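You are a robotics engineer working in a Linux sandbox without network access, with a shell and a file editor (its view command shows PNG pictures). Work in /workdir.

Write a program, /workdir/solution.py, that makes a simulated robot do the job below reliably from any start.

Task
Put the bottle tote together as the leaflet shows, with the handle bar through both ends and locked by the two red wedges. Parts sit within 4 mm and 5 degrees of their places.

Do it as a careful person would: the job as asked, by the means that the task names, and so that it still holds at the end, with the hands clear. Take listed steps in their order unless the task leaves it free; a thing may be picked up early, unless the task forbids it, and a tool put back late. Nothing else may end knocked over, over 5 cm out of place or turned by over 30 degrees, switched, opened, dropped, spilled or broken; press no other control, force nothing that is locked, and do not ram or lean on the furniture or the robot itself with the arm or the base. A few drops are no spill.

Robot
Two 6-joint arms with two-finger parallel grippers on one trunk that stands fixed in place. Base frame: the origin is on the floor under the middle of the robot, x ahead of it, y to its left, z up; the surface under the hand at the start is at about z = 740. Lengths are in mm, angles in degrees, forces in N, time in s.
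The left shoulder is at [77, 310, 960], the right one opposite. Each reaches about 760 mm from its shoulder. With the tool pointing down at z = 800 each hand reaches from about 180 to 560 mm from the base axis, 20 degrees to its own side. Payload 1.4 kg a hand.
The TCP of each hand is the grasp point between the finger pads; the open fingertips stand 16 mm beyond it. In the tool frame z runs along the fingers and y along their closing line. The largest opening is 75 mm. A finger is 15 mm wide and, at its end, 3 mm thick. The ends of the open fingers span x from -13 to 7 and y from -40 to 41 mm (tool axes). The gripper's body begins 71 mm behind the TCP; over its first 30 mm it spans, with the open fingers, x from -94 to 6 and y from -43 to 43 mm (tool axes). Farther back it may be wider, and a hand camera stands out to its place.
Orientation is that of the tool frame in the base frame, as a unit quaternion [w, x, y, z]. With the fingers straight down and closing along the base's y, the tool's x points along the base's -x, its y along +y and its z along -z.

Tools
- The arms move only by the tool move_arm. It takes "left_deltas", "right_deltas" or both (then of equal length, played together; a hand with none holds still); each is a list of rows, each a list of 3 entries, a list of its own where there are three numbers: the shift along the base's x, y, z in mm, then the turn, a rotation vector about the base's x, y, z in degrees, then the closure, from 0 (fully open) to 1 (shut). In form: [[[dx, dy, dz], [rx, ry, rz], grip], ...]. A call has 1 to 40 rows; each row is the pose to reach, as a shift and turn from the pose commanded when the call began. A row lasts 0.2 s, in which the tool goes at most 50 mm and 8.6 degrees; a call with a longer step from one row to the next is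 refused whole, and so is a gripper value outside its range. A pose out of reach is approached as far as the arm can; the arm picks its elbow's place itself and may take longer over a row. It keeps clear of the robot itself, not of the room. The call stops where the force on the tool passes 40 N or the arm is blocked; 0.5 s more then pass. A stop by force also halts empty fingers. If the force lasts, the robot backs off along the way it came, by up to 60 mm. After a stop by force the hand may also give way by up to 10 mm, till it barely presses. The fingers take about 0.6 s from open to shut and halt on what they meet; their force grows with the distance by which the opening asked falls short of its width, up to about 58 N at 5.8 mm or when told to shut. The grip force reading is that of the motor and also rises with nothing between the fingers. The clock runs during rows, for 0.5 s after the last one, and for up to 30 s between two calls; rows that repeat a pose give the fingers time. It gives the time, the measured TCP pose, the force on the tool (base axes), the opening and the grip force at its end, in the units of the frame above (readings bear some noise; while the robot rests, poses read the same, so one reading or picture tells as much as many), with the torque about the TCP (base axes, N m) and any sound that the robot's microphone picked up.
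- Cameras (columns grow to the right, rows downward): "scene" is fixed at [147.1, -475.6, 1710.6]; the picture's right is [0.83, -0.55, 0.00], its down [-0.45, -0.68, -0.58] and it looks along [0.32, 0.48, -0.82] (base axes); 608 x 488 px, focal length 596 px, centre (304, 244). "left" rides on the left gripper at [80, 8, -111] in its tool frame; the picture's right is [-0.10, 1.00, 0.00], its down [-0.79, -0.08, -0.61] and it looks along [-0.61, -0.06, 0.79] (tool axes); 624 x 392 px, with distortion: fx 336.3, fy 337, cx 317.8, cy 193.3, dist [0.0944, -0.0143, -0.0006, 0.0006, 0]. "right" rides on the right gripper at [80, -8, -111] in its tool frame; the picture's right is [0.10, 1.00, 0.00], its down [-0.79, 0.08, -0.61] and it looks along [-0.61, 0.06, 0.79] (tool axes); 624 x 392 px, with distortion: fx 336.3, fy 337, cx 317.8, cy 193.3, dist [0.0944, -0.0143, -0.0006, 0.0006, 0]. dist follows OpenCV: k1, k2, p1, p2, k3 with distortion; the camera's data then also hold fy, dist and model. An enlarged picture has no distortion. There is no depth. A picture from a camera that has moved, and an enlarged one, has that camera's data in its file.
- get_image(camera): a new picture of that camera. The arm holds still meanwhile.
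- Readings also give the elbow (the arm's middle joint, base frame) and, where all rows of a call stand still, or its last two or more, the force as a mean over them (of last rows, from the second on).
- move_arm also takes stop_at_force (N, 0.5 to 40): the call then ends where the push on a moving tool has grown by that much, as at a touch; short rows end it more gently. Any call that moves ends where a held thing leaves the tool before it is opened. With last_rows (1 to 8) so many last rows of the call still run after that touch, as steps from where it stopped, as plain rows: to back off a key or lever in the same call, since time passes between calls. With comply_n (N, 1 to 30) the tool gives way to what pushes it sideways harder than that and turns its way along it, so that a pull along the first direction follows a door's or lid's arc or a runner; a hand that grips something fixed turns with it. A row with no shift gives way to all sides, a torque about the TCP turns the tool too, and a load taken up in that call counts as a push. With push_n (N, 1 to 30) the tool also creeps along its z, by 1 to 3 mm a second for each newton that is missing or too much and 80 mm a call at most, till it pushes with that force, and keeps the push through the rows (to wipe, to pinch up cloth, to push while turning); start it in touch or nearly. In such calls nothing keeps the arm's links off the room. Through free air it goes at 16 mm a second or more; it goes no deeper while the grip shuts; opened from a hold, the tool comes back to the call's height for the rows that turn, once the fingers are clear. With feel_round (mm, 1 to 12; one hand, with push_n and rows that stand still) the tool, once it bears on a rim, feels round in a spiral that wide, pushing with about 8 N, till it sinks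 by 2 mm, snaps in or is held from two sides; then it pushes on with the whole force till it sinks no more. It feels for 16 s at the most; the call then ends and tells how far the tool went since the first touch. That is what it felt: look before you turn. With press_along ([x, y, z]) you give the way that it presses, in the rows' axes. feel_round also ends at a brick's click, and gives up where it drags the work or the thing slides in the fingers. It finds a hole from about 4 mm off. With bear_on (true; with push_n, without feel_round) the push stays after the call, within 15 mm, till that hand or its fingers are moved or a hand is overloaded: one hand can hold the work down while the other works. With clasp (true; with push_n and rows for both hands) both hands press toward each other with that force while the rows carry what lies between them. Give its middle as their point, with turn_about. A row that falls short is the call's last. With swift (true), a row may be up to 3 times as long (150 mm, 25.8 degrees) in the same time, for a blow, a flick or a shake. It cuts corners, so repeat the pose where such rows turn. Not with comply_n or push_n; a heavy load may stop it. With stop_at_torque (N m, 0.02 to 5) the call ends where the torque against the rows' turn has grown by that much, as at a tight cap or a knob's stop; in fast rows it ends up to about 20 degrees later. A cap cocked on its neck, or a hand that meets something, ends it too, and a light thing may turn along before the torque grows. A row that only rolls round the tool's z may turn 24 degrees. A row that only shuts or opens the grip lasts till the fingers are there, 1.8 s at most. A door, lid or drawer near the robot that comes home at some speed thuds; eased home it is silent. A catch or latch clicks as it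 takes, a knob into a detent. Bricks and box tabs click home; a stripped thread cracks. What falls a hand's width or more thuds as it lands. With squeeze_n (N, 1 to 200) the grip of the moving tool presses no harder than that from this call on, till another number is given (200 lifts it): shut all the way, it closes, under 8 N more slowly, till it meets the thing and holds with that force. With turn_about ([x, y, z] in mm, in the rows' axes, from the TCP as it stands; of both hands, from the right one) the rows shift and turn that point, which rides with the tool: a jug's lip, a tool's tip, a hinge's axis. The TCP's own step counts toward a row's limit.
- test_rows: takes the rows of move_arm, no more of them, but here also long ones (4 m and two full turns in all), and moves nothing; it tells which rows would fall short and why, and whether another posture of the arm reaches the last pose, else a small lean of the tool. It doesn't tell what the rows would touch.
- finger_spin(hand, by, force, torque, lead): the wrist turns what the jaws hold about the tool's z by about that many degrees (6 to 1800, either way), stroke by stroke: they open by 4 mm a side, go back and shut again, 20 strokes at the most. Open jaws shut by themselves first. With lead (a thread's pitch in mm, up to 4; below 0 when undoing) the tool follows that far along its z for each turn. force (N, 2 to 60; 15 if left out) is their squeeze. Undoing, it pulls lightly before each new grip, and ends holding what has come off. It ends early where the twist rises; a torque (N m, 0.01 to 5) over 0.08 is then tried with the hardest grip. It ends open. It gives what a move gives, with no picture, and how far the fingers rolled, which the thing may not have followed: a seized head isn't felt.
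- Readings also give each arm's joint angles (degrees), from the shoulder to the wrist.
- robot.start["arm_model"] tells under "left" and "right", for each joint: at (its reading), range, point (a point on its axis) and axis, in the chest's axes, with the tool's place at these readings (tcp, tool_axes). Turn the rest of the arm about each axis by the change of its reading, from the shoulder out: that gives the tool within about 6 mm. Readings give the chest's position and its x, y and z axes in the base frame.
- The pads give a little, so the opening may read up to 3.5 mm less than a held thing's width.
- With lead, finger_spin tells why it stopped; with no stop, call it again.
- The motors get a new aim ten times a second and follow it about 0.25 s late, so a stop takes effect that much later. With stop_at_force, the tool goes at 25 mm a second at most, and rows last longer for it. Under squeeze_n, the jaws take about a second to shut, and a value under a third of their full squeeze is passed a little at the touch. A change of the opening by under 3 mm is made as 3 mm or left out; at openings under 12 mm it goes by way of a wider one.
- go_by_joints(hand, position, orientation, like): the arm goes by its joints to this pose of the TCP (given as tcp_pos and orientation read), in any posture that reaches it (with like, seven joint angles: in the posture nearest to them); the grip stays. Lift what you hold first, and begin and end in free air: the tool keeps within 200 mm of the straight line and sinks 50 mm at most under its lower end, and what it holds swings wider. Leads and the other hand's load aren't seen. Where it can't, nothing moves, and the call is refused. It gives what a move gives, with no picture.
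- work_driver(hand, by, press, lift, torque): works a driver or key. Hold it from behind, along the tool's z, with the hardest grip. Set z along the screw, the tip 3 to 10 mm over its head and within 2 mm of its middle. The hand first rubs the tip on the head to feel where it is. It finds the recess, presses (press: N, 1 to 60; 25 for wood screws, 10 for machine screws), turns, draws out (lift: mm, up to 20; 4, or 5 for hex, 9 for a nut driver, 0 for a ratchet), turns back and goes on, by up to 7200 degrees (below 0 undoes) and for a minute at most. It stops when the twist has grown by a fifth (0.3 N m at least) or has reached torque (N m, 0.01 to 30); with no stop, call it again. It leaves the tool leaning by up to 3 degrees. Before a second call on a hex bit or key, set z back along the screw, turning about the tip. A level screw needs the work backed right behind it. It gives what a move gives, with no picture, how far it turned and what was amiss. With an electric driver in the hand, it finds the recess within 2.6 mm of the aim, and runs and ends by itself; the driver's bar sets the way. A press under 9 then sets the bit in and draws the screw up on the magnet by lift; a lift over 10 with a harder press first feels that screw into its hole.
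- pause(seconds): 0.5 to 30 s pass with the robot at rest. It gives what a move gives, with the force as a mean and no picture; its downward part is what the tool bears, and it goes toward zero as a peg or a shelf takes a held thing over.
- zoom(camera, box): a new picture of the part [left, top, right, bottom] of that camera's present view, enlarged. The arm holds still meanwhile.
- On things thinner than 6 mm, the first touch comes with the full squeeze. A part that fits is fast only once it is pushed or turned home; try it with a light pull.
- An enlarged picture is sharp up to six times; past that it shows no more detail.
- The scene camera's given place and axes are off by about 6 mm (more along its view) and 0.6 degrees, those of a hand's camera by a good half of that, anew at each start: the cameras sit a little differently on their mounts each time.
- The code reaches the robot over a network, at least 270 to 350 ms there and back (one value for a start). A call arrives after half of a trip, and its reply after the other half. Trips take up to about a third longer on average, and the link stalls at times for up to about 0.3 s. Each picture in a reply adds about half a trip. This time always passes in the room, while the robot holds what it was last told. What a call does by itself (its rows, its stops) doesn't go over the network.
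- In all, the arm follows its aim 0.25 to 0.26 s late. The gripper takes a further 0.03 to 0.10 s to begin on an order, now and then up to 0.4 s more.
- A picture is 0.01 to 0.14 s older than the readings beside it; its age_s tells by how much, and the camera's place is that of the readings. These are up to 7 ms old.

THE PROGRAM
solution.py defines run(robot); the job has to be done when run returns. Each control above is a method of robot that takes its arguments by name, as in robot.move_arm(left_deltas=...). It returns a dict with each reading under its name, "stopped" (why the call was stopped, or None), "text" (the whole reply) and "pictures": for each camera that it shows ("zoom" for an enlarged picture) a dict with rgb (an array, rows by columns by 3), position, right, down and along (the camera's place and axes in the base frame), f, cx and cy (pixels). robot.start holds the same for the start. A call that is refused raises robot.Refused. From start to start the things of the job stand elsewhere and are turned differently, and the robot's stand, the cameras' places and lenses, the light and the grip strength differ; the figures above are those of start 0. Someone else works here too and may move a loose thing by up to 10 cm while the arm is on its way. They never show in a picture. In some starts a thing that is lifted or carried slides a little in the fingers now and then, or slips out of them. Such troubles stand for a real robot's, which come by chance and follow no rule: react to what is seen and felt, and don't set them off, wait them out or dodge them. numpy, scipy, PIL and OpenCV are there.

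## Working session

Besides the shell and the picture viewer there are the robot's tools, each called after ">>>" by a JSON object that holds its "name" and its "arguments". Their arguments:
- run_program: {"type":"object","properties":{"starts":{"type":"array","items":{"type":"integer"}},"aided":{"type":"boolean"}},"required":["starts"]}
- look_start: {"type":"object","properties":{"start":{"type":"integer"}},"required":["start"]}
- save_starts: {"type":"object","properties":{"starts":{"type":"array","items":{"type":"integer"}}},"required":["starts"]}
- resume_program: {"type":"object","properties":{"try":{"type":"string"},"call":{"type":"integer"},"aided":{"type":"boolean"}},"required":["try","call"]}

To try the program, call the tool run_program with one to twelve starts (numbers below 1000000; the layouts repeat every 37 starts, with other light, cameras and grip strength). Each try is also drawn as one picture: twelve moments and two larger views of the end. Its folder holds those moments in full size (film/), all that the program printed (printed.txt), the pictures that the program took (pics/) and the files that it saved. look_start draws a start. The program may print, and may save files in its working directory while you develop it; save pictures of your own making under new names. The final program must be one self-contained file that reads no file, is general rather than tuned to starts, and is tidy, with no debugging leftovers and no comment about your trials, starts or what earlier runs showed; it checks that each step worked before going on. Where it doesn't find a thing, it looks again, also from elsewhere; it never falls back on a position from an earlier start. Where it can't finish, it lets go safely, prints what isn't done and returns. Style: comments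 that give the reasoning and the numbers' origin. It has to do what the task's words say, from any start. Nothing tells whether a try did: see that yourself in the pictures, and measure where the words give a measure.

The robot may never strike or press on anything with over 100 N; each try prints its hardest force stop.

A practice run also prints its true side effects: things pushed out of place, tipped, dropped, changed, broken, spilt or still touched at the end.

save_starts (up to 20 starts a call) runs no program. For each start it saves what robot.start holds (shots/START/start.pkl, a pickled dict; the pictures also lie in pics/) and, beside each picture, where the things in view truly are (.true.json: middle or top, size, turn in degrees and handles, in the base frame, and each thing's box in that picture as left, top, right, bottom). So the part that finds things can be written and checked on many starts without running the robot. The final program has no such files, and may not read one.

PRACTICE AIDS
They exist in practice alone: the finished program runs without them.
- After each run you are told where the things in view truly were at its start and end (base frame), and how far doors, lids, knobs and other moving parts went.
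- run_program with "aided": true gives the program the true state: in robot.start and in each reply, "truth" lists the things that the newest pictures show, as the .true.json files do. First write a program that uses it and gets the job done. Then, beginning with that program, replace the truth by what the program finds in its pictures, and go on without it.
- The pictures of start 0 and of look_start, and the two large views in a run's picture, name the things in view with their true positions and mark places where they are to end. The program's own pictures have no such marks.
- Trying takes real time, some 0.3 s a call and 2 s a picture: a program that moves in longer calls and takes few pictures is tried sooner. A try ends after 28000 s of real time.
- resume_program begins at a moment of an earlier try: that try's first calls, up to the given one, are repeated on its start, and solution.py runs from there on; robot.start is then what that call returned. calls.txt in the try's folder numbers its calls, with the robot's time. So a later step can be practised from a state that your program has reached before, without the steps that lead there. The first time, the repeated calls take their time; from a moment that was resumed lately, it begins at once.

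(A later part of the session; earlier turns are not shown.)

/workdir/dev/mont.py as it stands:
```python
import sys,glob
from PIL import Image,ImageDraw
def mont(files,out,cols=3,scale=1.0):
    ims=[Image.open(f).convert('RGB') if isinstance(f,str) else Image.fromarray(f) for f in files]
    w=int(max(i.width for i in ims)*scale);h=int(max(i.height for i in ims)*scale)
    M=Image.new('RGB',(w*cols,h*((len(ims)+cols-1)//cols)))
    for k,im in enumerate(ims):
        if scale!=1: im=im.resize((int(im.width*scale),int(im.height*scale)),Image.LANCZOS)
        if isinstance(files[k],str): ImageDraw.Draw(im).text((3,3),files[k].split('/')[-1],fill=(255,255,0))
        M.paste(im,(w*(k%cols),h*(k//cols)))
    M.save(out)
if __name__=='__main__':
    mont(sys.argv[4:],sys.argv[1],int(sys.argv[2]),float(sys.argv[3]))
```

```bash
cd /workdir && cat dev/lg.sh; dev/lg.sh 027_start27 290 345 215; echo; dev/lg.sh 027_start24 400 470 215
```

```text
#!/bin/bash
# lg.sh RUN FROM TO [width]
awk -F'[][ ]+' -v a=$2 -v b=$3 '$2>=a && $2<=b' /workdir/runs/$1/log.txt | sed 's/sd\[[^]]*\]//; s/  */ /g; s/^\[ *\([0-9]*\) *[0-9]*s r *[0-9]*\]/\1/' | cut -c1-${4:-170}
291 look r:45/0.68 s:145/0.99 | bar 77/0.93 w0.91 [ 165. -280. 23.6] yaw -90.5 up [-0.2 1.3] 
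295 gripped 19.5 of 20.0 lag [-0. 0.2 -0.4 0.3 0.1 -0.2]
298 look r:59/0.97 s:72/0.82 | bar 62/0.81 w0.83 [ 159.3 -281.4 63.9] yaw -85.9 up [-20.3 -11.5] 
299 watcher [-203.7 -146.9 135. ]
303 look r:54/0.92 l:321/0.91 s:85/0.94 | bar 153/0.90 w0.67 [ 157.3 -280. 69.8] yaw -85.0 up [-20.9 -13.7] 
303 lifted bar bottom 28.1
303 handle bar PASS left bar cost 7.3 act 0.0 at [-130. 0. 15.] z [0.34, 0.0, -0.94] x [-0.9 0. -0.3] open 36 back 60.0
307 watcher [-242.5 136.3 344.4]
311 look r:43/0.96 l:213/0.93 s:198/0.87 | bar 161/0.93 w0.64 [ -96.2 -121.8 274.3] yaw -61.1 up [-40.2 6.2] 
311 PRINT the bar has slid in the fingers
313 watcher [-134.1 106.1 466.3]
317 look r:44/0.96 l:340/0.91 s:203/0.87 | bar 177/0.94 w0.86 [ -96.2 -121.7 274.4] yaw -61.0 up [-39.9 6.2] 
317 handle bar PUT right bar cost 11.2 act 2.0 at [117. -1. 31.] z [0.02, -0.01, -1.0] x [-1. 0. -0.] open 30 back 30.0
320 watcher [-274.8 -49.7 232. ]
324 look r:53/0.90 l:234/0.91 s:208/0.89 | bar 150/0.89 w0.38 [ 1.8 -246.3 172.5] yaw -90.4 up [-2.7 -0.8] 
324 left 246.3 astray 2.9 mates [ -0. -94.4 103.6] [ 0. -0.1] [ 0.2 94.1 103.5] [ 0.1 -0.1]
325 advance [231] -> left 231.6 astray 4.4
328 look r:59/0.92 l:128/0.93 s:197/0.85 | bar 128/0.91 w0.51 [ -0.8 -233.5 167.6] yaw -90.5 up [-1.4 0.2] 
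328 left 233.4 astray 4.7 mates [ -0. -94.4 103.6] [ 0. -0.] [ 0.2 94.1 103.5] [ 0. -0.1]
329 advance [229] -> left 229.5 astray 1.4
330 advance [228 220] -> left 219.9 astray 1.2
332 distrust left 1.5
333 look r:68/0.94 l:121/0.92 s:168/0.78 | bar 133/0.97 w0.42 [ -0.7 -219.9 170. ] yaw -89.8 up [-1.8 -0.5] 
333 left 220.5 astray 1.2 mates [ 0. -94.3 103.5] [-0. 1.] [ 0.2 94. 103.5] [ 0. -0.1]
334 watcher [-211.9 68.6 219. ]
335 advance [170.5] -> left 169.9 astray 1.5
338 look r:83/0.93 l:102/0.86 s:231/0.91 | bar 121/0.92 w0.41 [ -0.2 -169.7 170.7] yaw -90.0 up [-2. -0.3] 
338 left 169.4 astray 0.4 mates [ -0.1 -94.3 103.5] [0. 0.2] [ 0.2 93.8 103.5] [ 0. -0.4]
339 advance [119.4] -> left 120.0 astray 1.3
342 FOLLOWED far end [ -0.1 -92.3 103.6] yaw -0.1 up [-0. 1.4] 
342 look r:109/0.92 l:109/0.84 s:237/0.89 | bar 135/0.91 w0.52 [ -0.3 -121.3 171.5] yaw -90.3 up [-2. 0.7] 
342 left 123.3 astray 1.8 mates [ -0.1 -92.3 103.6] [-0. 1.4] [ 0.2 94.1 103.5] [0.1 0.1]
343 advance [73.3] -> left 73.2 astray 0.8

402 look l:184/0.84 r:209/0.84 s:76/0.95 | bar 84/0.74 w0.49 [ 0.6 -1. 171.6] yaw -90.1 up [-0.2 0.3] 
402 left -1.0 astray 0.5 mates [ 0.6 -93.9 103.6] [ 0.1 -0.3] [ 0.5 94.5 103.5] [-0. -0.2]
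409 look l:237/0.89 r:216/0.85 s:83/0.92 | bar 110/0.81 w0.48 [ 0.7 -1.9 171.1] yaw -89.9 up [-0.1 0.2] 
409 wedge TAKE left wedge 2 cost 2.1 act 0.0 at [-2. 0. 66.] z [0.94, 0.0, -0.34] x [-0.3 0. -0.9] open 34 back 75.0
413 look l:77/0.94 | wedge 2 0/0.00 w1.00 [ 0. 385. 35.] yaw 0.0 up [0. 0.] 
413 PRINT the wedge 2 isn't where it was
416 look l:102/0.82
420 look r:124/0.88
421 spot wedge 2 True 3 [ -0.2 384.9 35.3] yaw 1.4 up [0.2 0. ] 
421 wedge TAKE left wedge 2 cost 2.1 act 0.0 at [-2. 0. 66.] z [0.94, 0.0, -0.34] x [-0.3 0. -0.9] open 34 back 75.0
427 look l:67/0.89 | wedge 2 0/0.00 w1.00 [ -0.2 384.9 35.3] yaw 1.4 up [0.2 0. ] 
427 PRINT the wedge 2 isn't where it was
431 look l:104/0.83
435 look r:87/0.58
436 spot wedge 2 True 3 [ -0.1 385.2 35.7] yaw 1.3 up [ 0. -0.5] 
436 wedge TAKE left wedge 2 cost 2.1 act 0.0 at [-2. 0. 66.] z [0.94, 0.0, -0.34] x [-0.3 0. -0.9] open 34 back 75.0
441 look l:69/0.92 | wedge 2 0/0.00 w1.00 [ -0.1 385.2 35.7] yaw 1.3 up [ 0. -0.5] 
441 PRINT the wedge 2 isn't where it was
444 look l:81/0.69
448 look r:120/0.86
449 spot wedge 2 True 3 [ 0.7 385. 35.1] yaw -0.1 up [-0.6 0.2] 
449 wedge TAKE left wedge 2 cost 2.2 act 0.0 at [-2. 0. 66.] z [0.94, 0.0, -0.34] x [-0.3 0. -0.9] open 34 back 75.0
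455 look l:74/0.97 | wedge 2 0/0.00 w1.00 [ 0.7 385. 35.1] yaw -0.1 up [-0.6 0.2] 
455 PRINT the wedge 2 isn't where it was
458 look l:71/0.78
462 look r:87/0.60
463 spot wedge 2 True 3 [ 0.1 385. 35.6] yaw -1.1 up [-0.4 0.1] 
463 wedge TAKE left wedge 2 cost 2.1 act 0.0 at [-2. 0. 66.] z [0.94, 0.0, -0.34] x [-0.3 0. -0.9] open 34 back 75.0
468 look l:84/0.95 | wedge 2 7/1.00 w1.00 [ 0.1 385.3 35.6] yaw -1.0 up [-0.4 0.2] 
```

```bash
cd /workdir && dev/lg.sh 027_start24 466 612 175 | grep -v advance | cut -c1-170 | head -90; python3 dev/mont.py /tmp/m.png 1 0.8 runs/027_start24/L413.jpg runs/027_start24/L468.jpg runs/027_start24/L571.jpg
```

```text
468 look l:84/0.95 | wedge 2 7/1.00 w1.00 [ 0.1 385.3 35.6] yaw -1.0 up [-0.4 0.2] 
473 gripped 10.9 of 12.0 lag [-0.2 -0.4 0.1 0.4 0.2 0.1]
476 look l:33/0.82 | wedge 2 33/0.82 w0.71 [ 2.6 384.9 86.6] yaw -0.6 up [-1. 1.] 
476 lifted wedge 2 bottom 54.4
476 wedge PUT left wedge 2 cost 1.8 act 0.0 at [-4. 0. 64.] z [0.93, 0.0, -0.36] x [-0.4 0. -0.9] open 28 back 60.0
479 watcher [-231.4 -298.4 272.7]
484 look l:43/0.83 r:232/0.79 s:98/0.82 | wedge 2 97/0.74 w0.41 [ 0.9 -106.5 241.4] yaw 0.1 up [ 1.6 -0.5] 
484 left 57.8 astray 4.1 mates [ 0.8 0.5 171. ] [-0.1 -0. ]
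489 look l:47/0.82 r:108/0.78 s:120/0.97 | wedge 2 85/0.81 w0.61 [ -2.7 -109.1 217.9] yaw 0.4 up [-0.5 -0.8] 
489 left 34.1 astray 3.6 mates [ 1. 0.5 171. ] [-0. 0.]
497 look l:83/0.80 r:105/0.78 s:113/0.97 | wedge 2 81/0.85 w0.55 [ 1.8 -107.7 209.1] yaw 0.3 up [-1. 0.1] 
497 left 25.3 astray 1.5 mates [ 1.3 0.5 171. ] [0. 0.]
502 look l:119/0.88 r:101/0.81 s:111/0.97 | wedge 2 42/0.75 w0.40 [ 2.7 -107.9 184.3] yaw -0.6 up [-0.9 1.2] 
502 left 0.6 astray 1.7 mates [ 1.4 -0.9 170.9] [-0.1 0.1]
509 look l:107/0.91 r:104/0.78 s:153/0.99 | wedge 2 73/0.82 w0.44 [ 2.1 -108.6 184.1] yaw 0.0 up [-1. -0.3] 
509 wedge TAKE left wedge 1 cost 1.7 act 0.0 at [-3. 0. 67.] z [0.64, 0.0, -0.77] x [-0.8 0. -0.6] open 34 back 60.0
512 look l:135/0.98 | wedge 1 14/1.00 w1.00 [-70.2 385. 35. ] yaw 0.2 up [-0.1 0.5] 
516 gripped 10.9 of 12.0 lag [-0. -0.1 -0.1 0.4 -0. -0. ]
520 look l:222/0.97 s:54/0.57 | wedge 1 31/0.91 w0.70 [-69.8 386. 88. ] yaw 0.6 up [-2.9 1.7] 
520 lifted wedge 1 bottom 55.7
520 wedge PUT left wedge 1 cost 2.2 act 0.0 at [ 1. -0. 67.] z [0.61, 0.01, -0.79] x [-0.8 0. -0.6] open 28 back 60.0
522 watcher [-230. -86.6 272.1]
527 look l:69/0.87 r:226/0.87 s:116/0.86 | wedge 1 96/0.77 w0.62 [ 0.1 112.5 245.1] yaw -0.8 up [ 2.5 -1.3] 
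527 left 61.7 astray 3.0 mates [ 1.1 -0.5 170.9] [-0.3 0.1]
532 look l:100/0.86 r:114/0.90 s:113/0.88 | wedge 1 79/0.81 w0.44 [ 1.7 107.6 220.4] yaw 1.1 up [-0.3 0.2] 
532 left 36.4 astray 1.1 mates [ 1.2 -0.6 171. ] [0. 0.1]
537 look l:110/0.80 r:112/0.91 s:113/0.89 | wedge 1 57/0.78 w0.33 [ 1. 105.8 206.1] yaw 0.1 up [ 0.7 -0.2] 
537 left 22.2 astray 0.9 mates [ 1.3 -0.6 171. ] [0. 0.2]
542 look l:189/0.86 r:103/0.98 s:99/0.86 | wedge 1 43/0.77 w0.38 [ 2.4 105.3 184.3] yaw -0.4 up [-1.8 0.3] 
542 left 0.7 astray 1.5 mates [ 1.5 -0.9 171. ] [-0.1 0.1]
549 look l:175/0.88 r:102/0.92 s:133/0.86 | wedge 1 80/0.87 w0.74 [ 2.3 105. 184.4] yaw -1.3 up [-1.1 1. ] 
552 look l:131/0.80
555 look r:144/0.62
556 spot wedge 1 True 3 [ 2. 104.2 184.2] yaw -2.1 up [-0.6 1. ] 
556 wedge TAKE left wedge 1 cost 1.9 act 0.0 at [-2. 0. 66.] z [0.94, 0.0, -0.34] x [-0.3 0. -0.9] open 34 back 60.0
561 look l:85/0.93 s:89/0.80 | wedge 1 42/0.89 w0.87 [ 2.5 104.6 184. ] yaw -1.9 up [-0.9 0.8] 
565 gripped 10.9 of 12.0 lag [-0. -0.1 -0.1 0.5 -0. -0.1]
565 lifted wedge 1 bottom 151.8
565 wedge PUT left wedge 1 cost 1.4 act 0.0 at [-2. 0. 66.] z [0.94, -0.0, -0.34] x [-0.3 0. -0.9] open 28 back 60.0
566 watcher [ 52.8 -187.6 271.3]
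570 look l:118/0.80 r:137/0.91 | wedge 1 22/0.58 w0.26 [ 1.7 106.3 183.9] yaw -1.7 up [-0.9 0.4] 
571 PRINT the wedge 1 can't be made out in the hand
573 watcher [-148.7 -153.8 310.4]
578 look l:35/0.90 r:228/0.92 s:101/0.88 | wedge 1 84/0.89 w0.65 [ -0.6 109.3 247.3] yaw -0.2 up [ 1.3 -0.6] 
578 wedge PUT left wedge 1 cost 4.4 act 0.0 at [-1. 0. 65.] z [0.95, 0.01, -0.32] x [-0.3 -0. -0.9] open 28 back 60.0
581 watcher [ -48.3 -187.8 274.4]
585 look l:45/0.88 r:120/0.89 | wedge 1 69/0.83 w0.56 [ -0.2 111.6 244.3] yaw 0.9 up [-0. 0.3] 
585 left 60.4 astray 1.0 mates [ 0.9 0. 170.9] [-0.4 0.4]
589 look l:72/0.86 r:110/0.95 | wedge 1 59/0.84 w0.63 [ 0.9 109.8 215.4] yaw -0.1 up [ 0.7 -0.3] 
589 left 31.5 astray 3.1 mates [ 0.7 0.1 171. ] [-0.3 0.2]
594 look l:104/0.93 r:116/0.98 | wedge 1 46/0.84 w0.71 [ -0.2 107.4 204.9] yaw 0.1 up [-0.1 0.1] 
594 left 20.9 astray 0.6 mates [ 0.6 0.4 171. ] [-0.4 0.2]
598 look l:115/0.82 r:117/0.97 | wedge 1 32/0.78 w0.37 [ 1.9 107. 183.6] yaw 0.0 up [-1. 0.4] 
598 left -0.1 astray 0.8 mates [ 1.1 0. 171. ] [-0.1 0.1]
605 look l:100/0.86 r:128/0.98 s:112/0.81 | wedge 1 65/0.88 w0.78 [ 1.8 106.4 184. ] yaw -1.4 up [ 0.3 -0.3] 
608 look l:269/0.84
611 look r:158/0.86
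612 ENDTraceback (most recent call last):
  File "/workdir/dev/mont.py", line 13, in <module>
    mont(sys.argv[4:],sys.argv[1],int(sys.argv[2]),float(sys.argv[3]))
    ~~~~^^^^^^^^^^^^^^^^^^^^^^^^^^^^^^^^^^^^^^^^^^^^^^^^^^^^^^^^^^^^^^
  File "/workdir/dev/mont.py", line 4, in mont
    ims=[Image.open(f).convert('RGB') if isinstance(f,str) else Image.fromarray(f) for f in files]
         ~~~~~~~~~~^^^
    fp = builtins.open(filename, "rb")
FileNotFoundError: [Errno 2] No such file or directory: 'runs/027_start24/L571.jpg'
```

View /tmp/m.png

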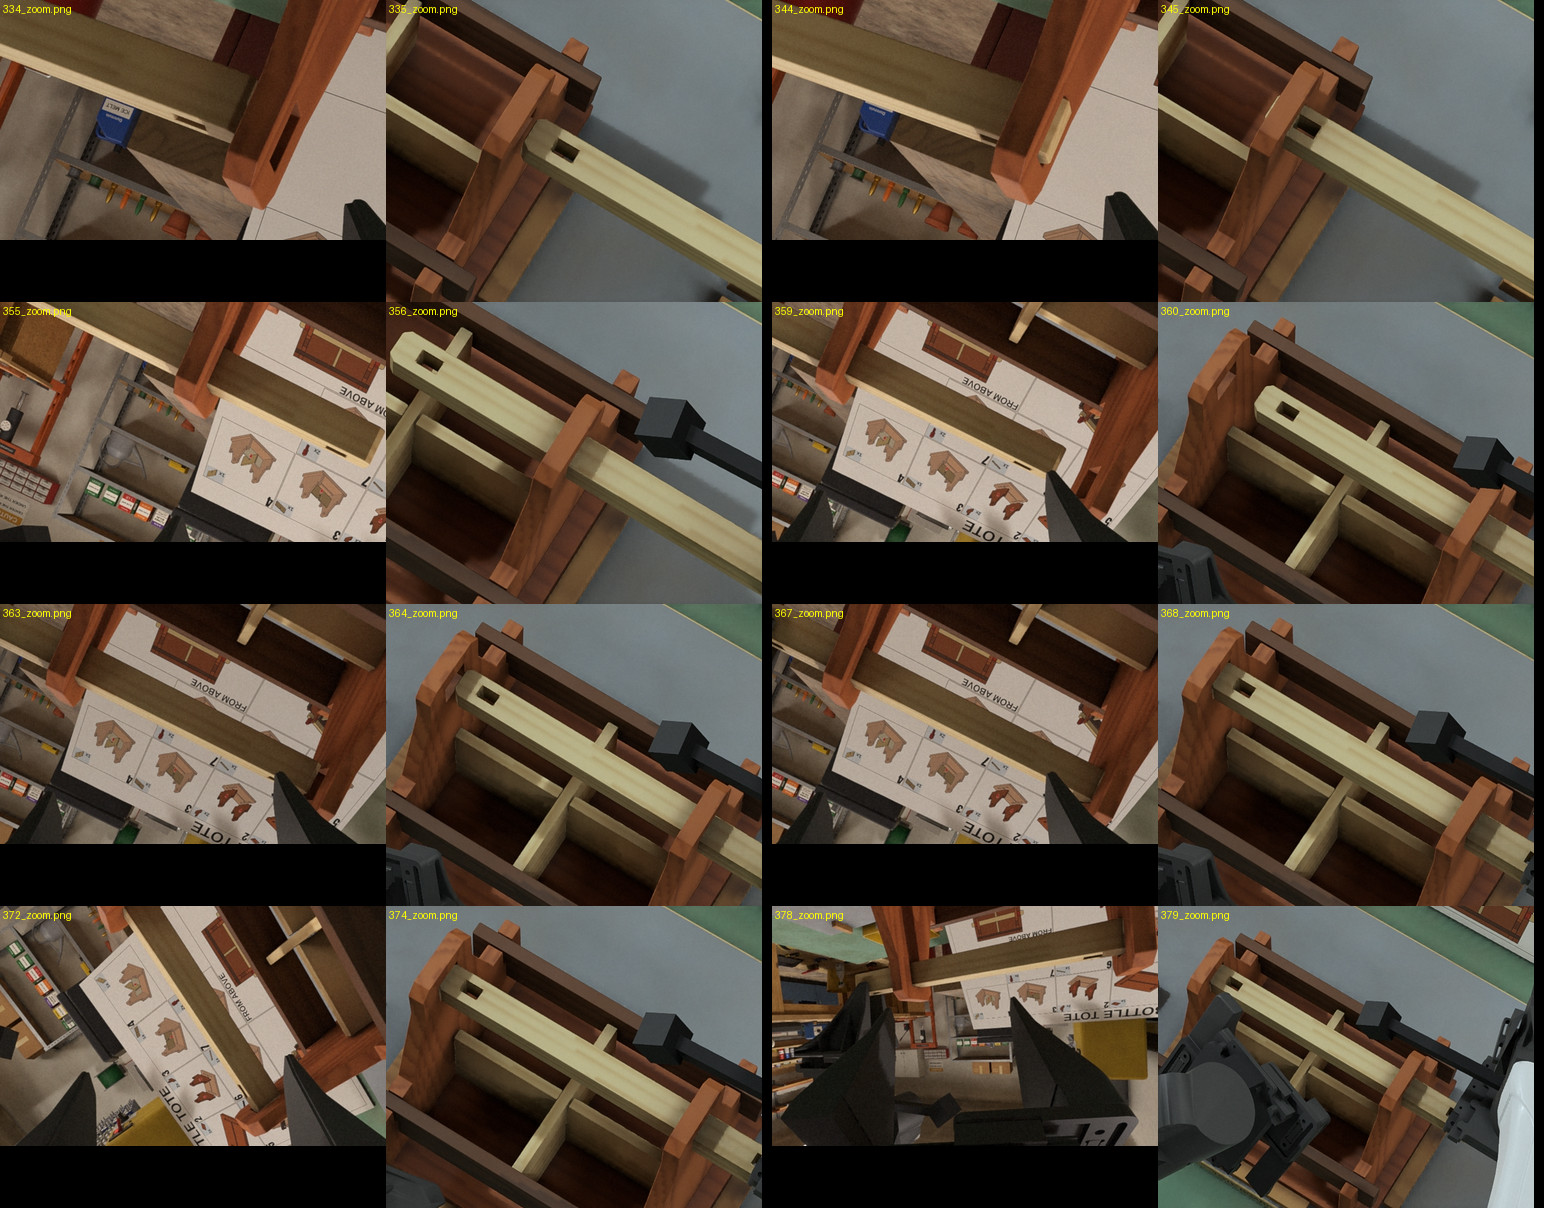

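```bash
cd /workdir && python3 dev/mont.py /tmp/m2.png 1 0.7 runs/027_start24/L413.jpg runs/027_start24/L468.jpg runs/027_start24/L549.jpg; dev/lg.sh 027_start23 376 400 175;  dev/lg.sh 027_start23 462 492 175 | grep -v advance; sed -n '1,215p' src/50_plan.py
```

```text
381 look l:83/0.98 | wedge 2 0/0.00 w1.00 [ 0.3 384.8 35. ] yaw 0.2 up [0. 0.] 
381 PRINT the wedge 2 isn't where it was
384 look l:102/0.68
386 spot wedge 2 False 2 [ 0.3 384.8 35. ] yaw 0.2 up [0. 0.] 
388 look l:61/0.74
390 spot wedge 2 True 4 [ 0.4 385. 35.2] yaw 0.7 up [-0.5 -0. ] 
390 wedge TAKE left wedge 2 cost 2.1 act 0.0 at [-2. 0. 66.] z [0.94, 0.0, -0.34] x [-0.3 0. -0.9] open 34 back 75.0
394 look l:79/1.00 | wedge 2 0/0.00 w1.00 [ 0.4 385. 35.2] yaw 0.7 up [-0.5 -0. ] 
394 PRINT the wedge 2 isn't where it was
398 look l:124/0.71
400 spot wedge 2 False 2 [ 0.4 385. 35.2] yaw 0.7 up [-0.5 -0. ] 
463 look l:63/0.83 r:179/0.95 s:113/0.89 | wedge 1 83/0.83 w0.62 [ -2.6 113.1 247.6] yaw 1.1 up [ 1. -0.5] 
463 left 63.8 astray 4.3 mates [ 1.4 0.5 170.9] [-0.3 0. ]
468 look l:102/0.81 r:115/0.96 s:112/0.89 | wedge 1 63/0.76 w0.29 [ 1.8 106.3 218. ] yaw 0.3 up [-0.2 -0.2] 
468 left 34.1 astray 0.9 mates [ 1.7 0.6 171. ] [-0. 0.1]
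478 look l:117/0.87 r:117/0.95 s:114/0.90 | wedge 1 65/0.82 w0.48 [ -0.2 106.7 216.9] yaw -0.3 up [ 0.1 -0.3] 
478 left 33.0 astray 2.2 mates [ 2.1 0.7 171. ] [ 0. -0.1]
484 look l:123/0.83 r:116/0.97 s:110/0.92 | wedge 1 49/0.82 w0.66 [ 2.4 108.4 207.5] yaw -0.0 up [0.5 0.1] 
484 left 23.6 astray 0.9 mates [ 2.1 0.8 171. ] [0.2 0. ]
489 look l:181/0.81 r:108/0.97 s:107/0.91 | wedge 1 27/0.59 w0.32 [ 3. 108.2 184. ] yaw -0.1 up [-0.3 0.4] 
490 PRINT the wedge 1 can't be made out in the hand
492 watcher [-272.6 11.6 306.8]
# ---------------------------------------------------------------------------
# Planning.  Costs are rough marks for risk: a few for a cramped, stretched or
# lopsided grasp, five for passing the part to the other hand.
# ---------------------------------------------------------------------------

BACK = 60           # mm along the fingers at which the open hand stands ready, if its reach allows
HANDOVER_COST = 5


def backed(T, by=BACK):
    return T @ pose(-by * Z)


class Grasps:
    """Tool poses in a part's frame at which the pads lie flat on it, with their widths and costs."""

    # Points in the tool's x-z plane: the pad, the finger behind it, and what has to stay off the part.
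    PAD = [(x, z) for z, back in ((14, -3), (10, -5), (5, -8), (0, -11), (-5, -15)) for x in (back, 5)]
    SHANK = [(-25, -14), (-10, -14), (6, -14)]
    HAND = [(7, -25), (-15, -25), (-38, -25), (-55, -38), (-75, -48), (-98, -50), (40, -106), (68, -93), (108, -93)]

    def __init__(self, poses, widths, costs, inside=False):
        self.poses, self.widths, self.costs, self.inside = poses, widths, costs, inside

    @classmethod
    def of(cls, solid):
        return cls(*(np.concatenate(column) for column in zip(*(cls._across(solid, axis) for axis in range(3)))))

    @classmethod
    def _across(cls, solid, axis):
        u, v = (axis + 1) % 3, (axis + 2) % 3
        U, V, N = np.eye(3)[[u, v, axis]]
        low, size = solid.corners.min(0), solid.size
        # Maps of where the two fingers would meet the part, by rays from so far away that they are parallel.
        cells = np.mgrid[-0.5:size[u] + 1, -0.5:size[v] + 1]
        flat = (cells[0] + low[u])[..., None] * U + (cells[1] + low[v])[..., None] * V
        faces = []
        for side in (1, -1):
            origin = solid.centre + side * 1e7 * N
            reach = solid.hit(origin, flat.reshape(-1, 3) - origin)[0].reshape(cells[0].shape)
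            faces.append((1 - reach) * side * origin[axis])
        # Sites for the fingertips, closer together towards the part's edges, where room is short.
        even = [np.linspace(-1, 1, 2 * int(size[k] / np.clip(size[k] / 14, 2, 8) / 2) + 1) for k in (u, v)]
        sites = box(*(1.3 * t - 0.3 * t ** 3 for t in even), (0,))[:, :2] * (size[[u, v]] / 2 - 1.5) + size[[u, v]] / 2
        found = []
        for angle in np.radians(np.arange(0, 360, 10)):
            for flip in (1, -1):
                z = np.cos(angle) * U + np.sin(angle) * V
                R = np.c_[np.cross(flip * N, z), flip * N, z]
                tcp = sites - 9 * z[[u, v]]
                points = tcp[:, None] + np.array(cls.PAD + cls.SHANK + cls.HAND) @ R[[u, v]][:, [0, 2]].T
                cell = np.clip(np.floor(points).astype(int) + 1, 0, np.subtract(cells[0].shape, 1))
                heights = np.array([face[cell[..., 0], cell[..., 1]] for face in faces])
                pads, rest = len(cls.PAD), len(cls.PAD + cls.SHANK)
                outer = heights[..., :rest].max(2)
                touch = (heights[..., :pads] > outer[..., None] - 0.5).all(0).mean(1)
                good = (touch >= 0.4) & (outer.sum(0) < 70) & np.isinf(heights[0, :, rest:]).all(1)
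                poses = np.tile(pose(turn=R), (good.sum(), 1, 1))
                poses[:, (u, v), 3] = tcp[good] + low[[u, v]]
                poses[:, axis, 3] = (outer[0, good] - outer[1, good]) / 2
                found.append((poses, outer.sum(0)[good], 5 * (1 - touch[good]) ** 2))
        return [np.concatenate(column) for column in zip(*found)]

    @classmethod
    def in_notches(cls, solid):
        """For a plate that lies flat and is too wide or hemmed in: the shut fingertips are spread in a notch."""
        found, leans = [], np.radians(range(-30, 31, 10))
        for (x, low, high, width), side, flip, lean in product(NOTCHES[solid], (1, -1), (1, -1), leans):
            z = side * np.cos(lean) * Y + np.sin(lean) * Z
            # The lower corner of the 11 mm wide tips stays 1.8 mm short of the plate's far face.
            depth = solid.size[1] / 2 - 1.8 - 5.5 * abs(np.sin(lean))
            for along in np.linspace(low + 6, high - 6, 7):
                T = pose((x, side * depth, along), np.c_[np.cross(flip * X, z), flip * X, z]) @ pose((-1, 0, -16))
                found.append((T, width - 7.8, 2 * abs(lean)))  # 7.8 mm: both fingers at the notch's rim
        return cls(*map(np.array, zip(*found)), inside=True)

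    @classmethod
    def on_top(cls, part):
        """For dragging a part: the shut fingertips, slanting any way, just above the middle of its upper side."""
        eye, offsets = apply(part.T, part.solid.filling.mean(0)) + 1e5 * Z, box(*[(-0.3, 0, 0.3)] * 2, (0,))
        rays = part.solid.radius * offsets - 1e5 * Z
        reach = cast(eye, rays, [part])[0]
        found = []
        for R in Rotation.random(2000, random_state=1).as_matrix():
            tip = min(FINGERS[0].corners @ R.T, FINGERS[1].corners @ R.T, key=lambda corners: corners[:, 2].min())
            found += [(inv(part.T) @ pose(eye + far * ray + 3 * Z - tip[tip[:, 2].argmin()], R), 0,
                       20 * np.linalg.norm(offset) + 6 * (1 + R[2, 2]))
                      for far, ray, offset in zip(reach, rays, offsets) if R[2, 2] < -0.25 and np.isfinite(far)]
        return cls(*map(np.array, zip(*found)), inside=True)

    @classmethod
    def held_by(cls, arm):
        return cls(inv(arm.load.local)[None], np.array([arm.opening + 1]), np.zeros(1), arm.asked > arm.opening)

    def grip(self, arm, index, cost):
        return Grip(arm, self.poses[index], self.widths[index], self.inside, cost)

    def shunning(self, failed):
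        """The same grasps, dearer the more often one like them has failed."""
        return Grasps(self.poses, self.widths, self.costs + 6 * sum(self.near(T, 20, 25) for T in failed), self.inside)

    def near(self, other, mm, degrees):
        return ((np.linalg.norm(self.poses[:, :3, 3] - other[:3, 3], axis=1) < mm)
                & ((self.poses[:, :3, :3] * other[:3, :3]).sum((1, 2)) > 1 + 2 * np.cos(np.radians(degrees))))


def posture_cost(arm, T, least=3):
    """Marks for coming close to a joint's limit; endless with less than so many degrees to spare."""
    spare = leeway(arm.angles_for(T))
    return np.where(spare >= least, 7 / np.maximum(spare, 3), np.inf)


def lopsidedness(solid, T, grasps):
    """Marks for how far the part's weight hangs to the side of the pads."""
    lever = (solid.filling.mean(0) - grasps[..., :3, 3]) @ np.swapaxes(T[..., :3, :3], -1, -2)
    return np.linalg.norm(lever[..., :2], axis=-1) / 45 + np.linalg.norm(lever, axis=-1) / 150


class Action:
    """Taking a part up or, run backwards, putting it in.  The hand is open at path[0] and shut along the rest."""

    def __init__(self, part, path, obstacles, rooms, cost, way=None):
        self.part, self.path, self.rooms, self.cost, self.way = part, path, rooms, cost, way
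        self.with_part, self.without_part = obstacles

    def guess(self, arm, grasps, least):
        """For all grasps at once: the cost of the posture, and that of being cramped as far as a rough test tells."""
        ajar = -grasps.widths.min() if grasps.inside else min(self.rooms)
        stages = [(self.path[0], 0, ajar), (self.path[-1], 0, 0), (self.path[0], BACK / 2, ajar)]
        stages += [(T, 0, 0) for T in self.path[1:-1]]
        posture, room = np.zeros(len(grasps.costs)), np.full(len(grasps.costs), 10.0)
        for sparseness in (12, 2):
            for T, by, wider in stages:
                still = np.flatnonzero(np.isfinite(posture) & (room > 0))
                hands = backed(T @ grasps.poses[still], by)
                if sparseness == 12:
                    posture[still] = np.maximum(posture[still], posture_cost(arm, hands, least))
                    still, hands = still[np.isfinite(posture[still])], hands[np.isfinite(posture[still])]
                aside = hands[:, None, :3, 1] * (grasps.widths[still, None, None] + wider) / 2
                for solid, side in ((PALM, 0), (FINGERS[0], 1), (FINGERS[1], -1)):
                    points = np.vstack([solid.corners, solid.skin[::sparseness]]) @ hands[:, :3, :3].transpose(0, 2, 1)
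                    gaps = self.without_part.rough_gaps(points + hands[:, None, :3, 3] + side * aside)
                    room[still] = np.minimum(room[still], gaps.min(1) + 1.5)
        cramp = np.where(room > 0, 8 / np.maximum(room, 1), np.inf)
        return self.cost + lopsidedness(self.part.solid, self.path[0], grasps.poses) + posture, cramp

    def test(self, grip, least):
        """The cost of being cramped, with the opening and the distance to stand back that are the least so."""
        arm, grasp, width = grip.arm, grip.grasp, grip.width

        def gap(obstacles, T, opening):
            angles = arm.angles_for(T)
            return obstacles.gap(arm.shape(angles, opening), 18) if leeway(angles) > 0 else -9

        best = (-9, 0, 0, 0)
        for opening in {grip.ajar(room) for room in self.rooms}:
            room = 10
            for back in BACK * np.arange(6) / 4:
                here = gap(self.with_part, backed(self.path[0] @ grasp, back), opening)
                room = min(room, here)
                if room < max(least, best[0]):
                    break
                # The hand gets to where it stands back, and leaves it, by a free route, which needs more room.
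                if back >= BACK / 2:
                    best = max(best, (min(room, here - 7), -abs(back - BACK), opening, back))
        room = best[0]
        for T in self.path[1:]:
            room = min(room, gap(self.without_part, T @ grasp, width)) if room >= least else room
        return (8 / max(room, 1) if room >= least else np.inf), *best[2:]


class Options:
    """The grasps with which an arm can do one of some actions.  The slow tests are made only when asked for."""

    def __init__(self, arm, grasps, actions, degrees=3, mm=1):
        """degrees and mm: the least to spare at the joints' limits and around the hand."""
        self.arm, self.grasps, self.actions, self.mm = arm, grasps, actions, mm
        self.bases, self.cramps = np.stack([action.guess(arm, grasps, degrees) for action in actions], 1)
        self.bases += grasps.costs / 2  # a grasp counts twice: for taking and for putting
        self.guess, self.known = (self.bases + self.cramps).min(0), {}

    def grip(self, index):
        """The cheapest grip with a grasp; its cost is endless if none will do."""
        if index not in self.known:
            best = self.grasps.grip(self.arm, index, np.inf)
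            for k in np.argsort(self.bases[:, index] + self.cramps[:, index]):
                if self.bases[k, index] + self.cramps[k, index] < best.cost:
                    cramp, *clearances = self.actions[k].test(best, self.mm)
                    if self.bases[k, index] + cramp < best.cost:
                        best.cost, best.action = self.bases[k, index] + cramp, self.actions[k]
                        best.opening, best.back = clearances
            self.known[index] = best
        return self.known[index]

    def shortlist(self, count):
        """Cheap grips that differ from one another."""
        cost, grips = self.guess.copy(), []
        for _ in range(700):
            index = cost.argmin()
            if np.isinf(cost[index]) or len(grips) == count:
                break
            grip = self.grip(index)
            if grip.cost < cost[index] + 0.5:
                grips.append(grip)
                cost[self.grasps.near(grip.grasp, self.actions[0].part.solid.radius / 4, 35)] = np.inf
            else:
                # Its close neighbours will hardly do better.
                alike = self.grasps.near(grip.grasp, 3, 5)
                cost[alike] = np.maximum(cost[alike], grip.cost)
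        return grips


class Grip:
    """An arm with a grasp, and what it does with it, if anything besides passing the part on."""
```

View /tmp/m2.png

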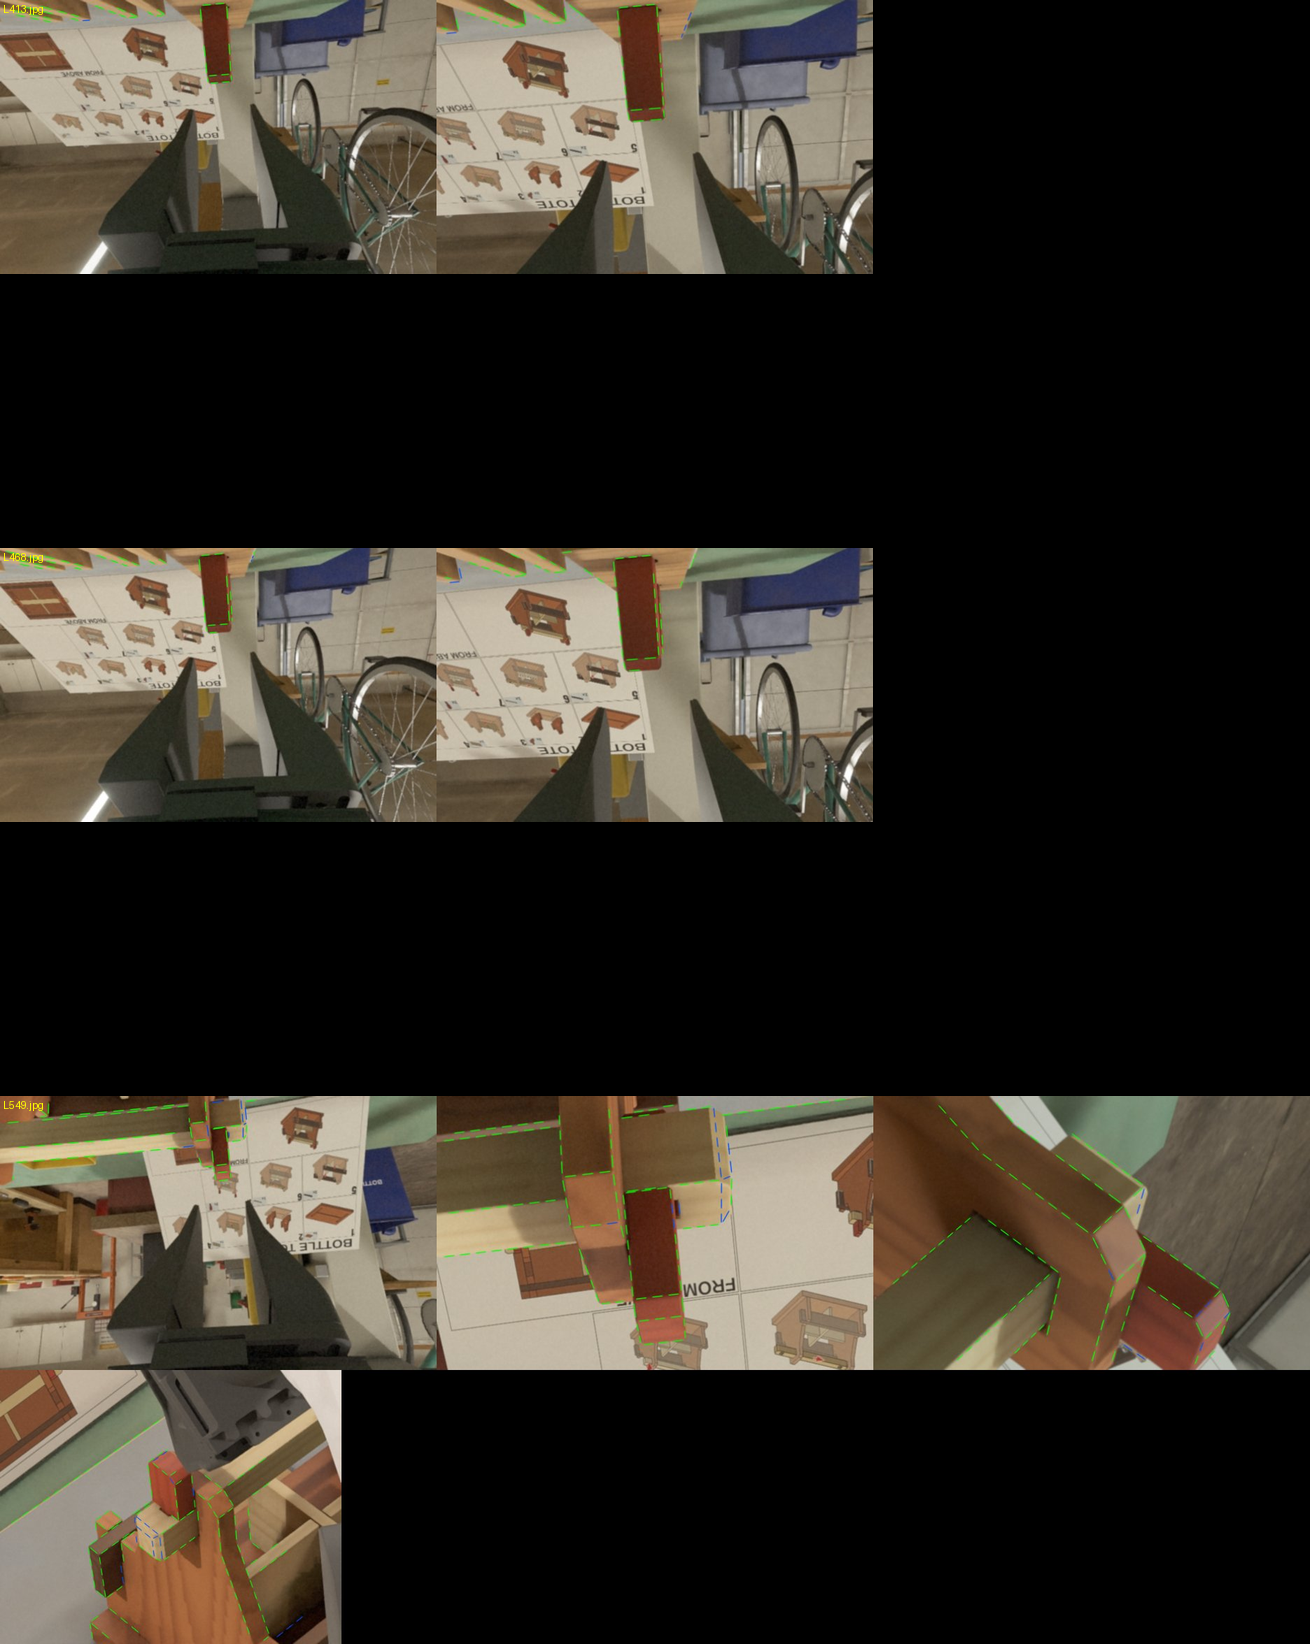

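```bash
cd /workdir && sed -n '214,325p' src/50_plan.py; sed -n '1,60p' src/10_geom.py; grep -n "def gap" -A32 src/10_geom.py; grep -n "def between" -A8 src/10_geom.py; grep -n "def bottom" -A4 src/10_geom.py
```

```text
    """An arm with a grasp, and what it does with it, if anything besides passing the part on."""

    def __init__(self, arm, grasp, width, inside, cost=0):
        self.arm, self.grasp, self.width, self.inside, self.cost = arm, grasp, width, inside, cost
        self.action, self.opening, self.back = None, self.ajar(16), BACK

    def ajar(self, room):
        """The opening with which the fingers come and go."""
        return 0 if self.inside else min(self.width + room, WIDE_OPEN)

    def in_the_air(self):
        return Grip(self.arm, self.grasp, self.width, self.inside)


def one_hand_plan(taking, putting, limit):
    """The cheapest grasp that serves for both, as its cost and its first grip."""
    guess, best = taking.guess + putting.guess, (limit, None)
    for _ in range(900):
        index = guess.argmin()
        if guess[index] >= best[0]:
            break
        cost = putting.grip(index).cost
        if np.isfinite(cost):
            cost += taking.grip(index).cost
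        guess[taking.grasps.near(taking.grasps.poses[index], 1 if np.isfinite(cost) else 4, 5)] = np.inf
        if cost < best[0]:
            best = (cost, taking.grip(index))
    return best


MEETING_TURNS = Rotation.random(500, random_state=1).as_matrix()


def meeting(solid, giver, taker, obstacles):
    """The cost and the part's pose for passing it on in front of the robot."""
    def apart(shape):
        """The least gap between the two while one holds the part and the other comes or goes."""
        return min(Obstacles(shape(a, 0)).gap(sum((shape(b, by) for by in (0, BACK / 2, BACK)), []), 25)
                   for a, b in (grips, grips[::-1]))

    grips = giver.in_the_air(), taker.in_the_air()
    room = apart(lambda grip, by: hand_at(backed(grip.grasp, by), grip.opening))
    if room < 8:
        return np.inf, None
    # Clear of the trunk's platform, and no higher than the hands can point down.
    places = box((280, 330, 380), (-120, -40, 40, 120), (920, 980, 1040))
    poses = np.tile(np.eye(4), (len(places), len(MEETING_TURNS), 1, 1))
    poses[..., :3, :3], poses[..., :3, 3] = MEETING_TURNS, places[:, None]
    poses = giver.arm.stand @ poses.reshape(-1, 4, 4) @ pose(-solid.centre)
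    cost = np.full(len(poses), 50 / room - 2)
    for grip, by in ((giver, 0), (taker, 0), (giver, BACK), (taker, BACK)):
        cost += posture_cost(grip.arm, backed(poses @ grip.grasp, by), 6) / 2
        cost += lopsidedness(solid, poses, grip.grasp) / 4
        poses, cost = poses[np.isfinite(cost)], cost[np.isfinite(cost)]
    for index in np.argsort(cost)[:80]:
        def shape(grip, by):
            return grip.arm.shape(grip.arm.angles_for(backed(poses[index] @ grip.grasp, by)), grip.opening)

        whole = sum((shape(grip, by) for grip in grips for by in (0, BACK)), [(solid, poses[index])])
        if obstacles.gap(whole, 30) >= 30 and apart(shape) >= room - 1:
            return cost[index], poses[index]
    return np.inf, None


def relay_plan(solid, firsts, lasts, spares, obstacles, limit):
    """The cheapest chain of grips with one or two handovers: its cost, first two grips and their meeting."""
    chains = [(a, b) for a in firsts for b in lasts if a.arm is not b.arm]
    chains += [(a, b, c) for a in firsts for c in lasts for b in spares if a.arm is c.arm is not b.arm]
    meetings, best = {}, (limit, None)
    for least, _, grips in sorted((sum(grip.cost for grip in grips) + HANDOVER_COST * (len(grips) - 1), k, grips)
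                                  for k, grips in enumerate(chains)):
        if least + 1 >= best[0] or len(meetings) > 1200:
            break
        for pair in zip(grips, grips[1:]):
            if pair not in meetings:
                meetings[pair] = meeting(solid, *pair, obstacles)
            least += meetings[pair][0]
            if least >= best[0]:
                break
        else:
            best = (least, (*grips[:2], meetings[grips[:2]][1]))
    return best


class Route:
    """A way through the air for an arm and its load: a roadmap in joint space whose edges are tested on demand."""

    MARGIN = 18  # mm; less only near the ends, where the hand may be in a tight spot

    def __init__(self, arm, goal, opening, obstacles, margin=MARGIN):
        self.arm, self.opening, self.obstacles, self.margin = arm, opening, obstacles, margin
        self.ends = np.array([arm.angles, goal])
        self.end_gaps = np.array([self.gap(angles) for angles in self.ends])

    def gap(self, angles):
        shape = self.arm.shape(angles, self.opening)
        gap = 60
        if self.arm.load:
            load = (self.arm.load.solid, shape[2][1] @ self.arm.load.local)
            upper_arm, T = shape[3]
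            gap = min(gap, upper_arm.distance(apply(inv(T) @ load[1], load[0].skin)).min())
            shape.append(load)
        return self.obstacles.gap(shape, gap)

    def length(self, a, b):
        return np.linalg.norm((a - b) * Arm.LEVERS, axis=-1)

    def spare(self, angles):
        wanted = self.end_gaps - 1.5 + 0.12 * np.maximum(self.length(self.ends, angles) - 60, 0)
        return self.gap(angles) - min(self.margin, wanted.min())

    def clear(self, a, b):
"""Puts the bottle tote together as its leaflet shows: ends, long divider, short divider, rails, handle bar, wedges.

The joints have 1.5 mm of play, while the arms are soft and their readings are millimetres and degrees off.  So all
is done by sight: the edges of a model of the kit are fitted to the pictures, which places cameras, hands and parts
to about half a millimetre.  While one hand puts a part in, the other holds its camera to the joint.

No sequence of moves is fixed.  Before each step the program takes stock of what is in place, searches for what has
slipped or been moved, and plans the next grip from there: take a part up, pass it to the other hand, or put it in.
A step that its check doesn't bear out raises Trouble, and stock is taken again.
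"""

import copy
from collections import Counter
from contextlib import contextmanager, suppress
from functools import cached_property, reduce
from itertools import product, takewhile

import cv2
import numpy as np
from numpy.linalg import inv
from scipy.linalg import block_diag, eigh
from scipy.sparse.csgraph import dijkstra
from scipy.spatial import ConvexHull
from scipy.spatial.transform import Rotation

# ---------------------------------------------------------------------------
# Poses and solids.  Lengths in mm, angles in degrees, poses as 4 x 4 matrices.
# ---------------------------------------------------------------------------

X, Y, Z = np.eye(3)
RANDOM = np.random.default_rng(0)


def unit(v):
    return v / np.maximum(np.linalg.norm(v, axis=-1, keepdims=True), 1e-12)


def pose(at=(0, 0, 0), turn=(0, 0, 0)):
    """A pose from a position and a rotation vector or matrix."""
    T = np.eye(4)
    turn = np.asarray(turn, float)
    T[:3, :3] = turn if turn.ndim == 2 else Rotation.from_rotvec(turn, degrees=True).as_matrix()
    T[:3, 3] = at
    return T


def apply(T, points):
    return np.asarray(points, float) @ T[:3, :3].T + T[:3, 3]


def turn_of(T):
    return Rotation.from_matrix(T[:3, :3]).as_rotvec(degrees=True)


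def moved(T, step, pivot=None):
    """T shifted by step[:3] and turned by step[3:] about pivot (its own origin by default)."""
    pivot = T[:3, 3] if pivot is None else np.asarray(pivot, float)
    return pose(pivot + step[:3], step[3:]) @ pose(-pivot) @ T


224:    def gap(self, placed, enough):
225-        """The least distance of the placed solids from these, counted no farther than enough."""
226-        least = enough
227-        for solid, T in placed:
228-            corners = apply(T, solid.corners)
229-            low, high = corners.min(0) - least, corners.max(0) + least
230-            planes = self.planes[((self.low < high) & (self.high > low)).all(1)]
231-            if len(planes):
232-                planes = planes @ T
233-                least = min(least, (planes[..., :3] @ solid.skin.T + planes[..., 3:]).max(1).min())
234-                near = self.skin[:, ((self.skin > low[:, None]) & (self.skin < high[:, None])).all(0)]
235-                if near.size:
236-                    least = min(least, solid.distance((near.T - T[:3, 3]) @ T[:3, :3]).min())
237-            if least < -3:
238-                break
239-        return least
240-
241-    CELL, CORNER, CELLS = 3, np.array([-330, -600, -21]), np.array([250, 400, 100])  # a grid over the table
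242-
243-    @cached_property
244-    def _grid(self):
245-        grid = np.full(self.CELLS, 9, np.int8)
246-        for planes, low, high in zip(self.planes, self.low - 9, self.high + 9):
247-            low, high = np.clip(np.ceil(([low, high] - self.CORNER) / self.CELL), 0, self.CELLS).astype(int)
248-            cells = tuple(map(slice, low, high))
249-            x, y, z = (start + self.CELL * index for start, index in zip(self.CORNER, np.ogrid[cells]))
250-            heights = reduce(np.maximum, (a * x + b * y + c * z + d for a, b, c, d in planes))
251-            grid[cells] = np.minimum(grid[cells], np.clip(heights, -9, 9).round())
252-        return grid
253-
254-    def rough_gaps(self, points):
255-        """The distances of a great many points at once, to half a cell and up to 9 mm."""
256-        cells = np.clip((points - self.CORNER) / self.CELL + 0.5, 0, self.CELLS - 1).astype(np.int32)
72:def between(A, B, count):
73-    """count evenly spaced poses on the straight way from A to B, B being the last."""
74-    step = step_between(A, B)
75-    return [moved(A, step * (k + 1) / count) for k in range(count)]
76-
77-
78-def box(xs, ys, zs):
79-    return np.array([(x, y, z) for x in xs for y in ys for z in zs], float)
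80-
156:def bottom(solid, T):
157-    return apply(T, solid.corners)[:, 2].min()
158-
159-
160-class Frame:
```

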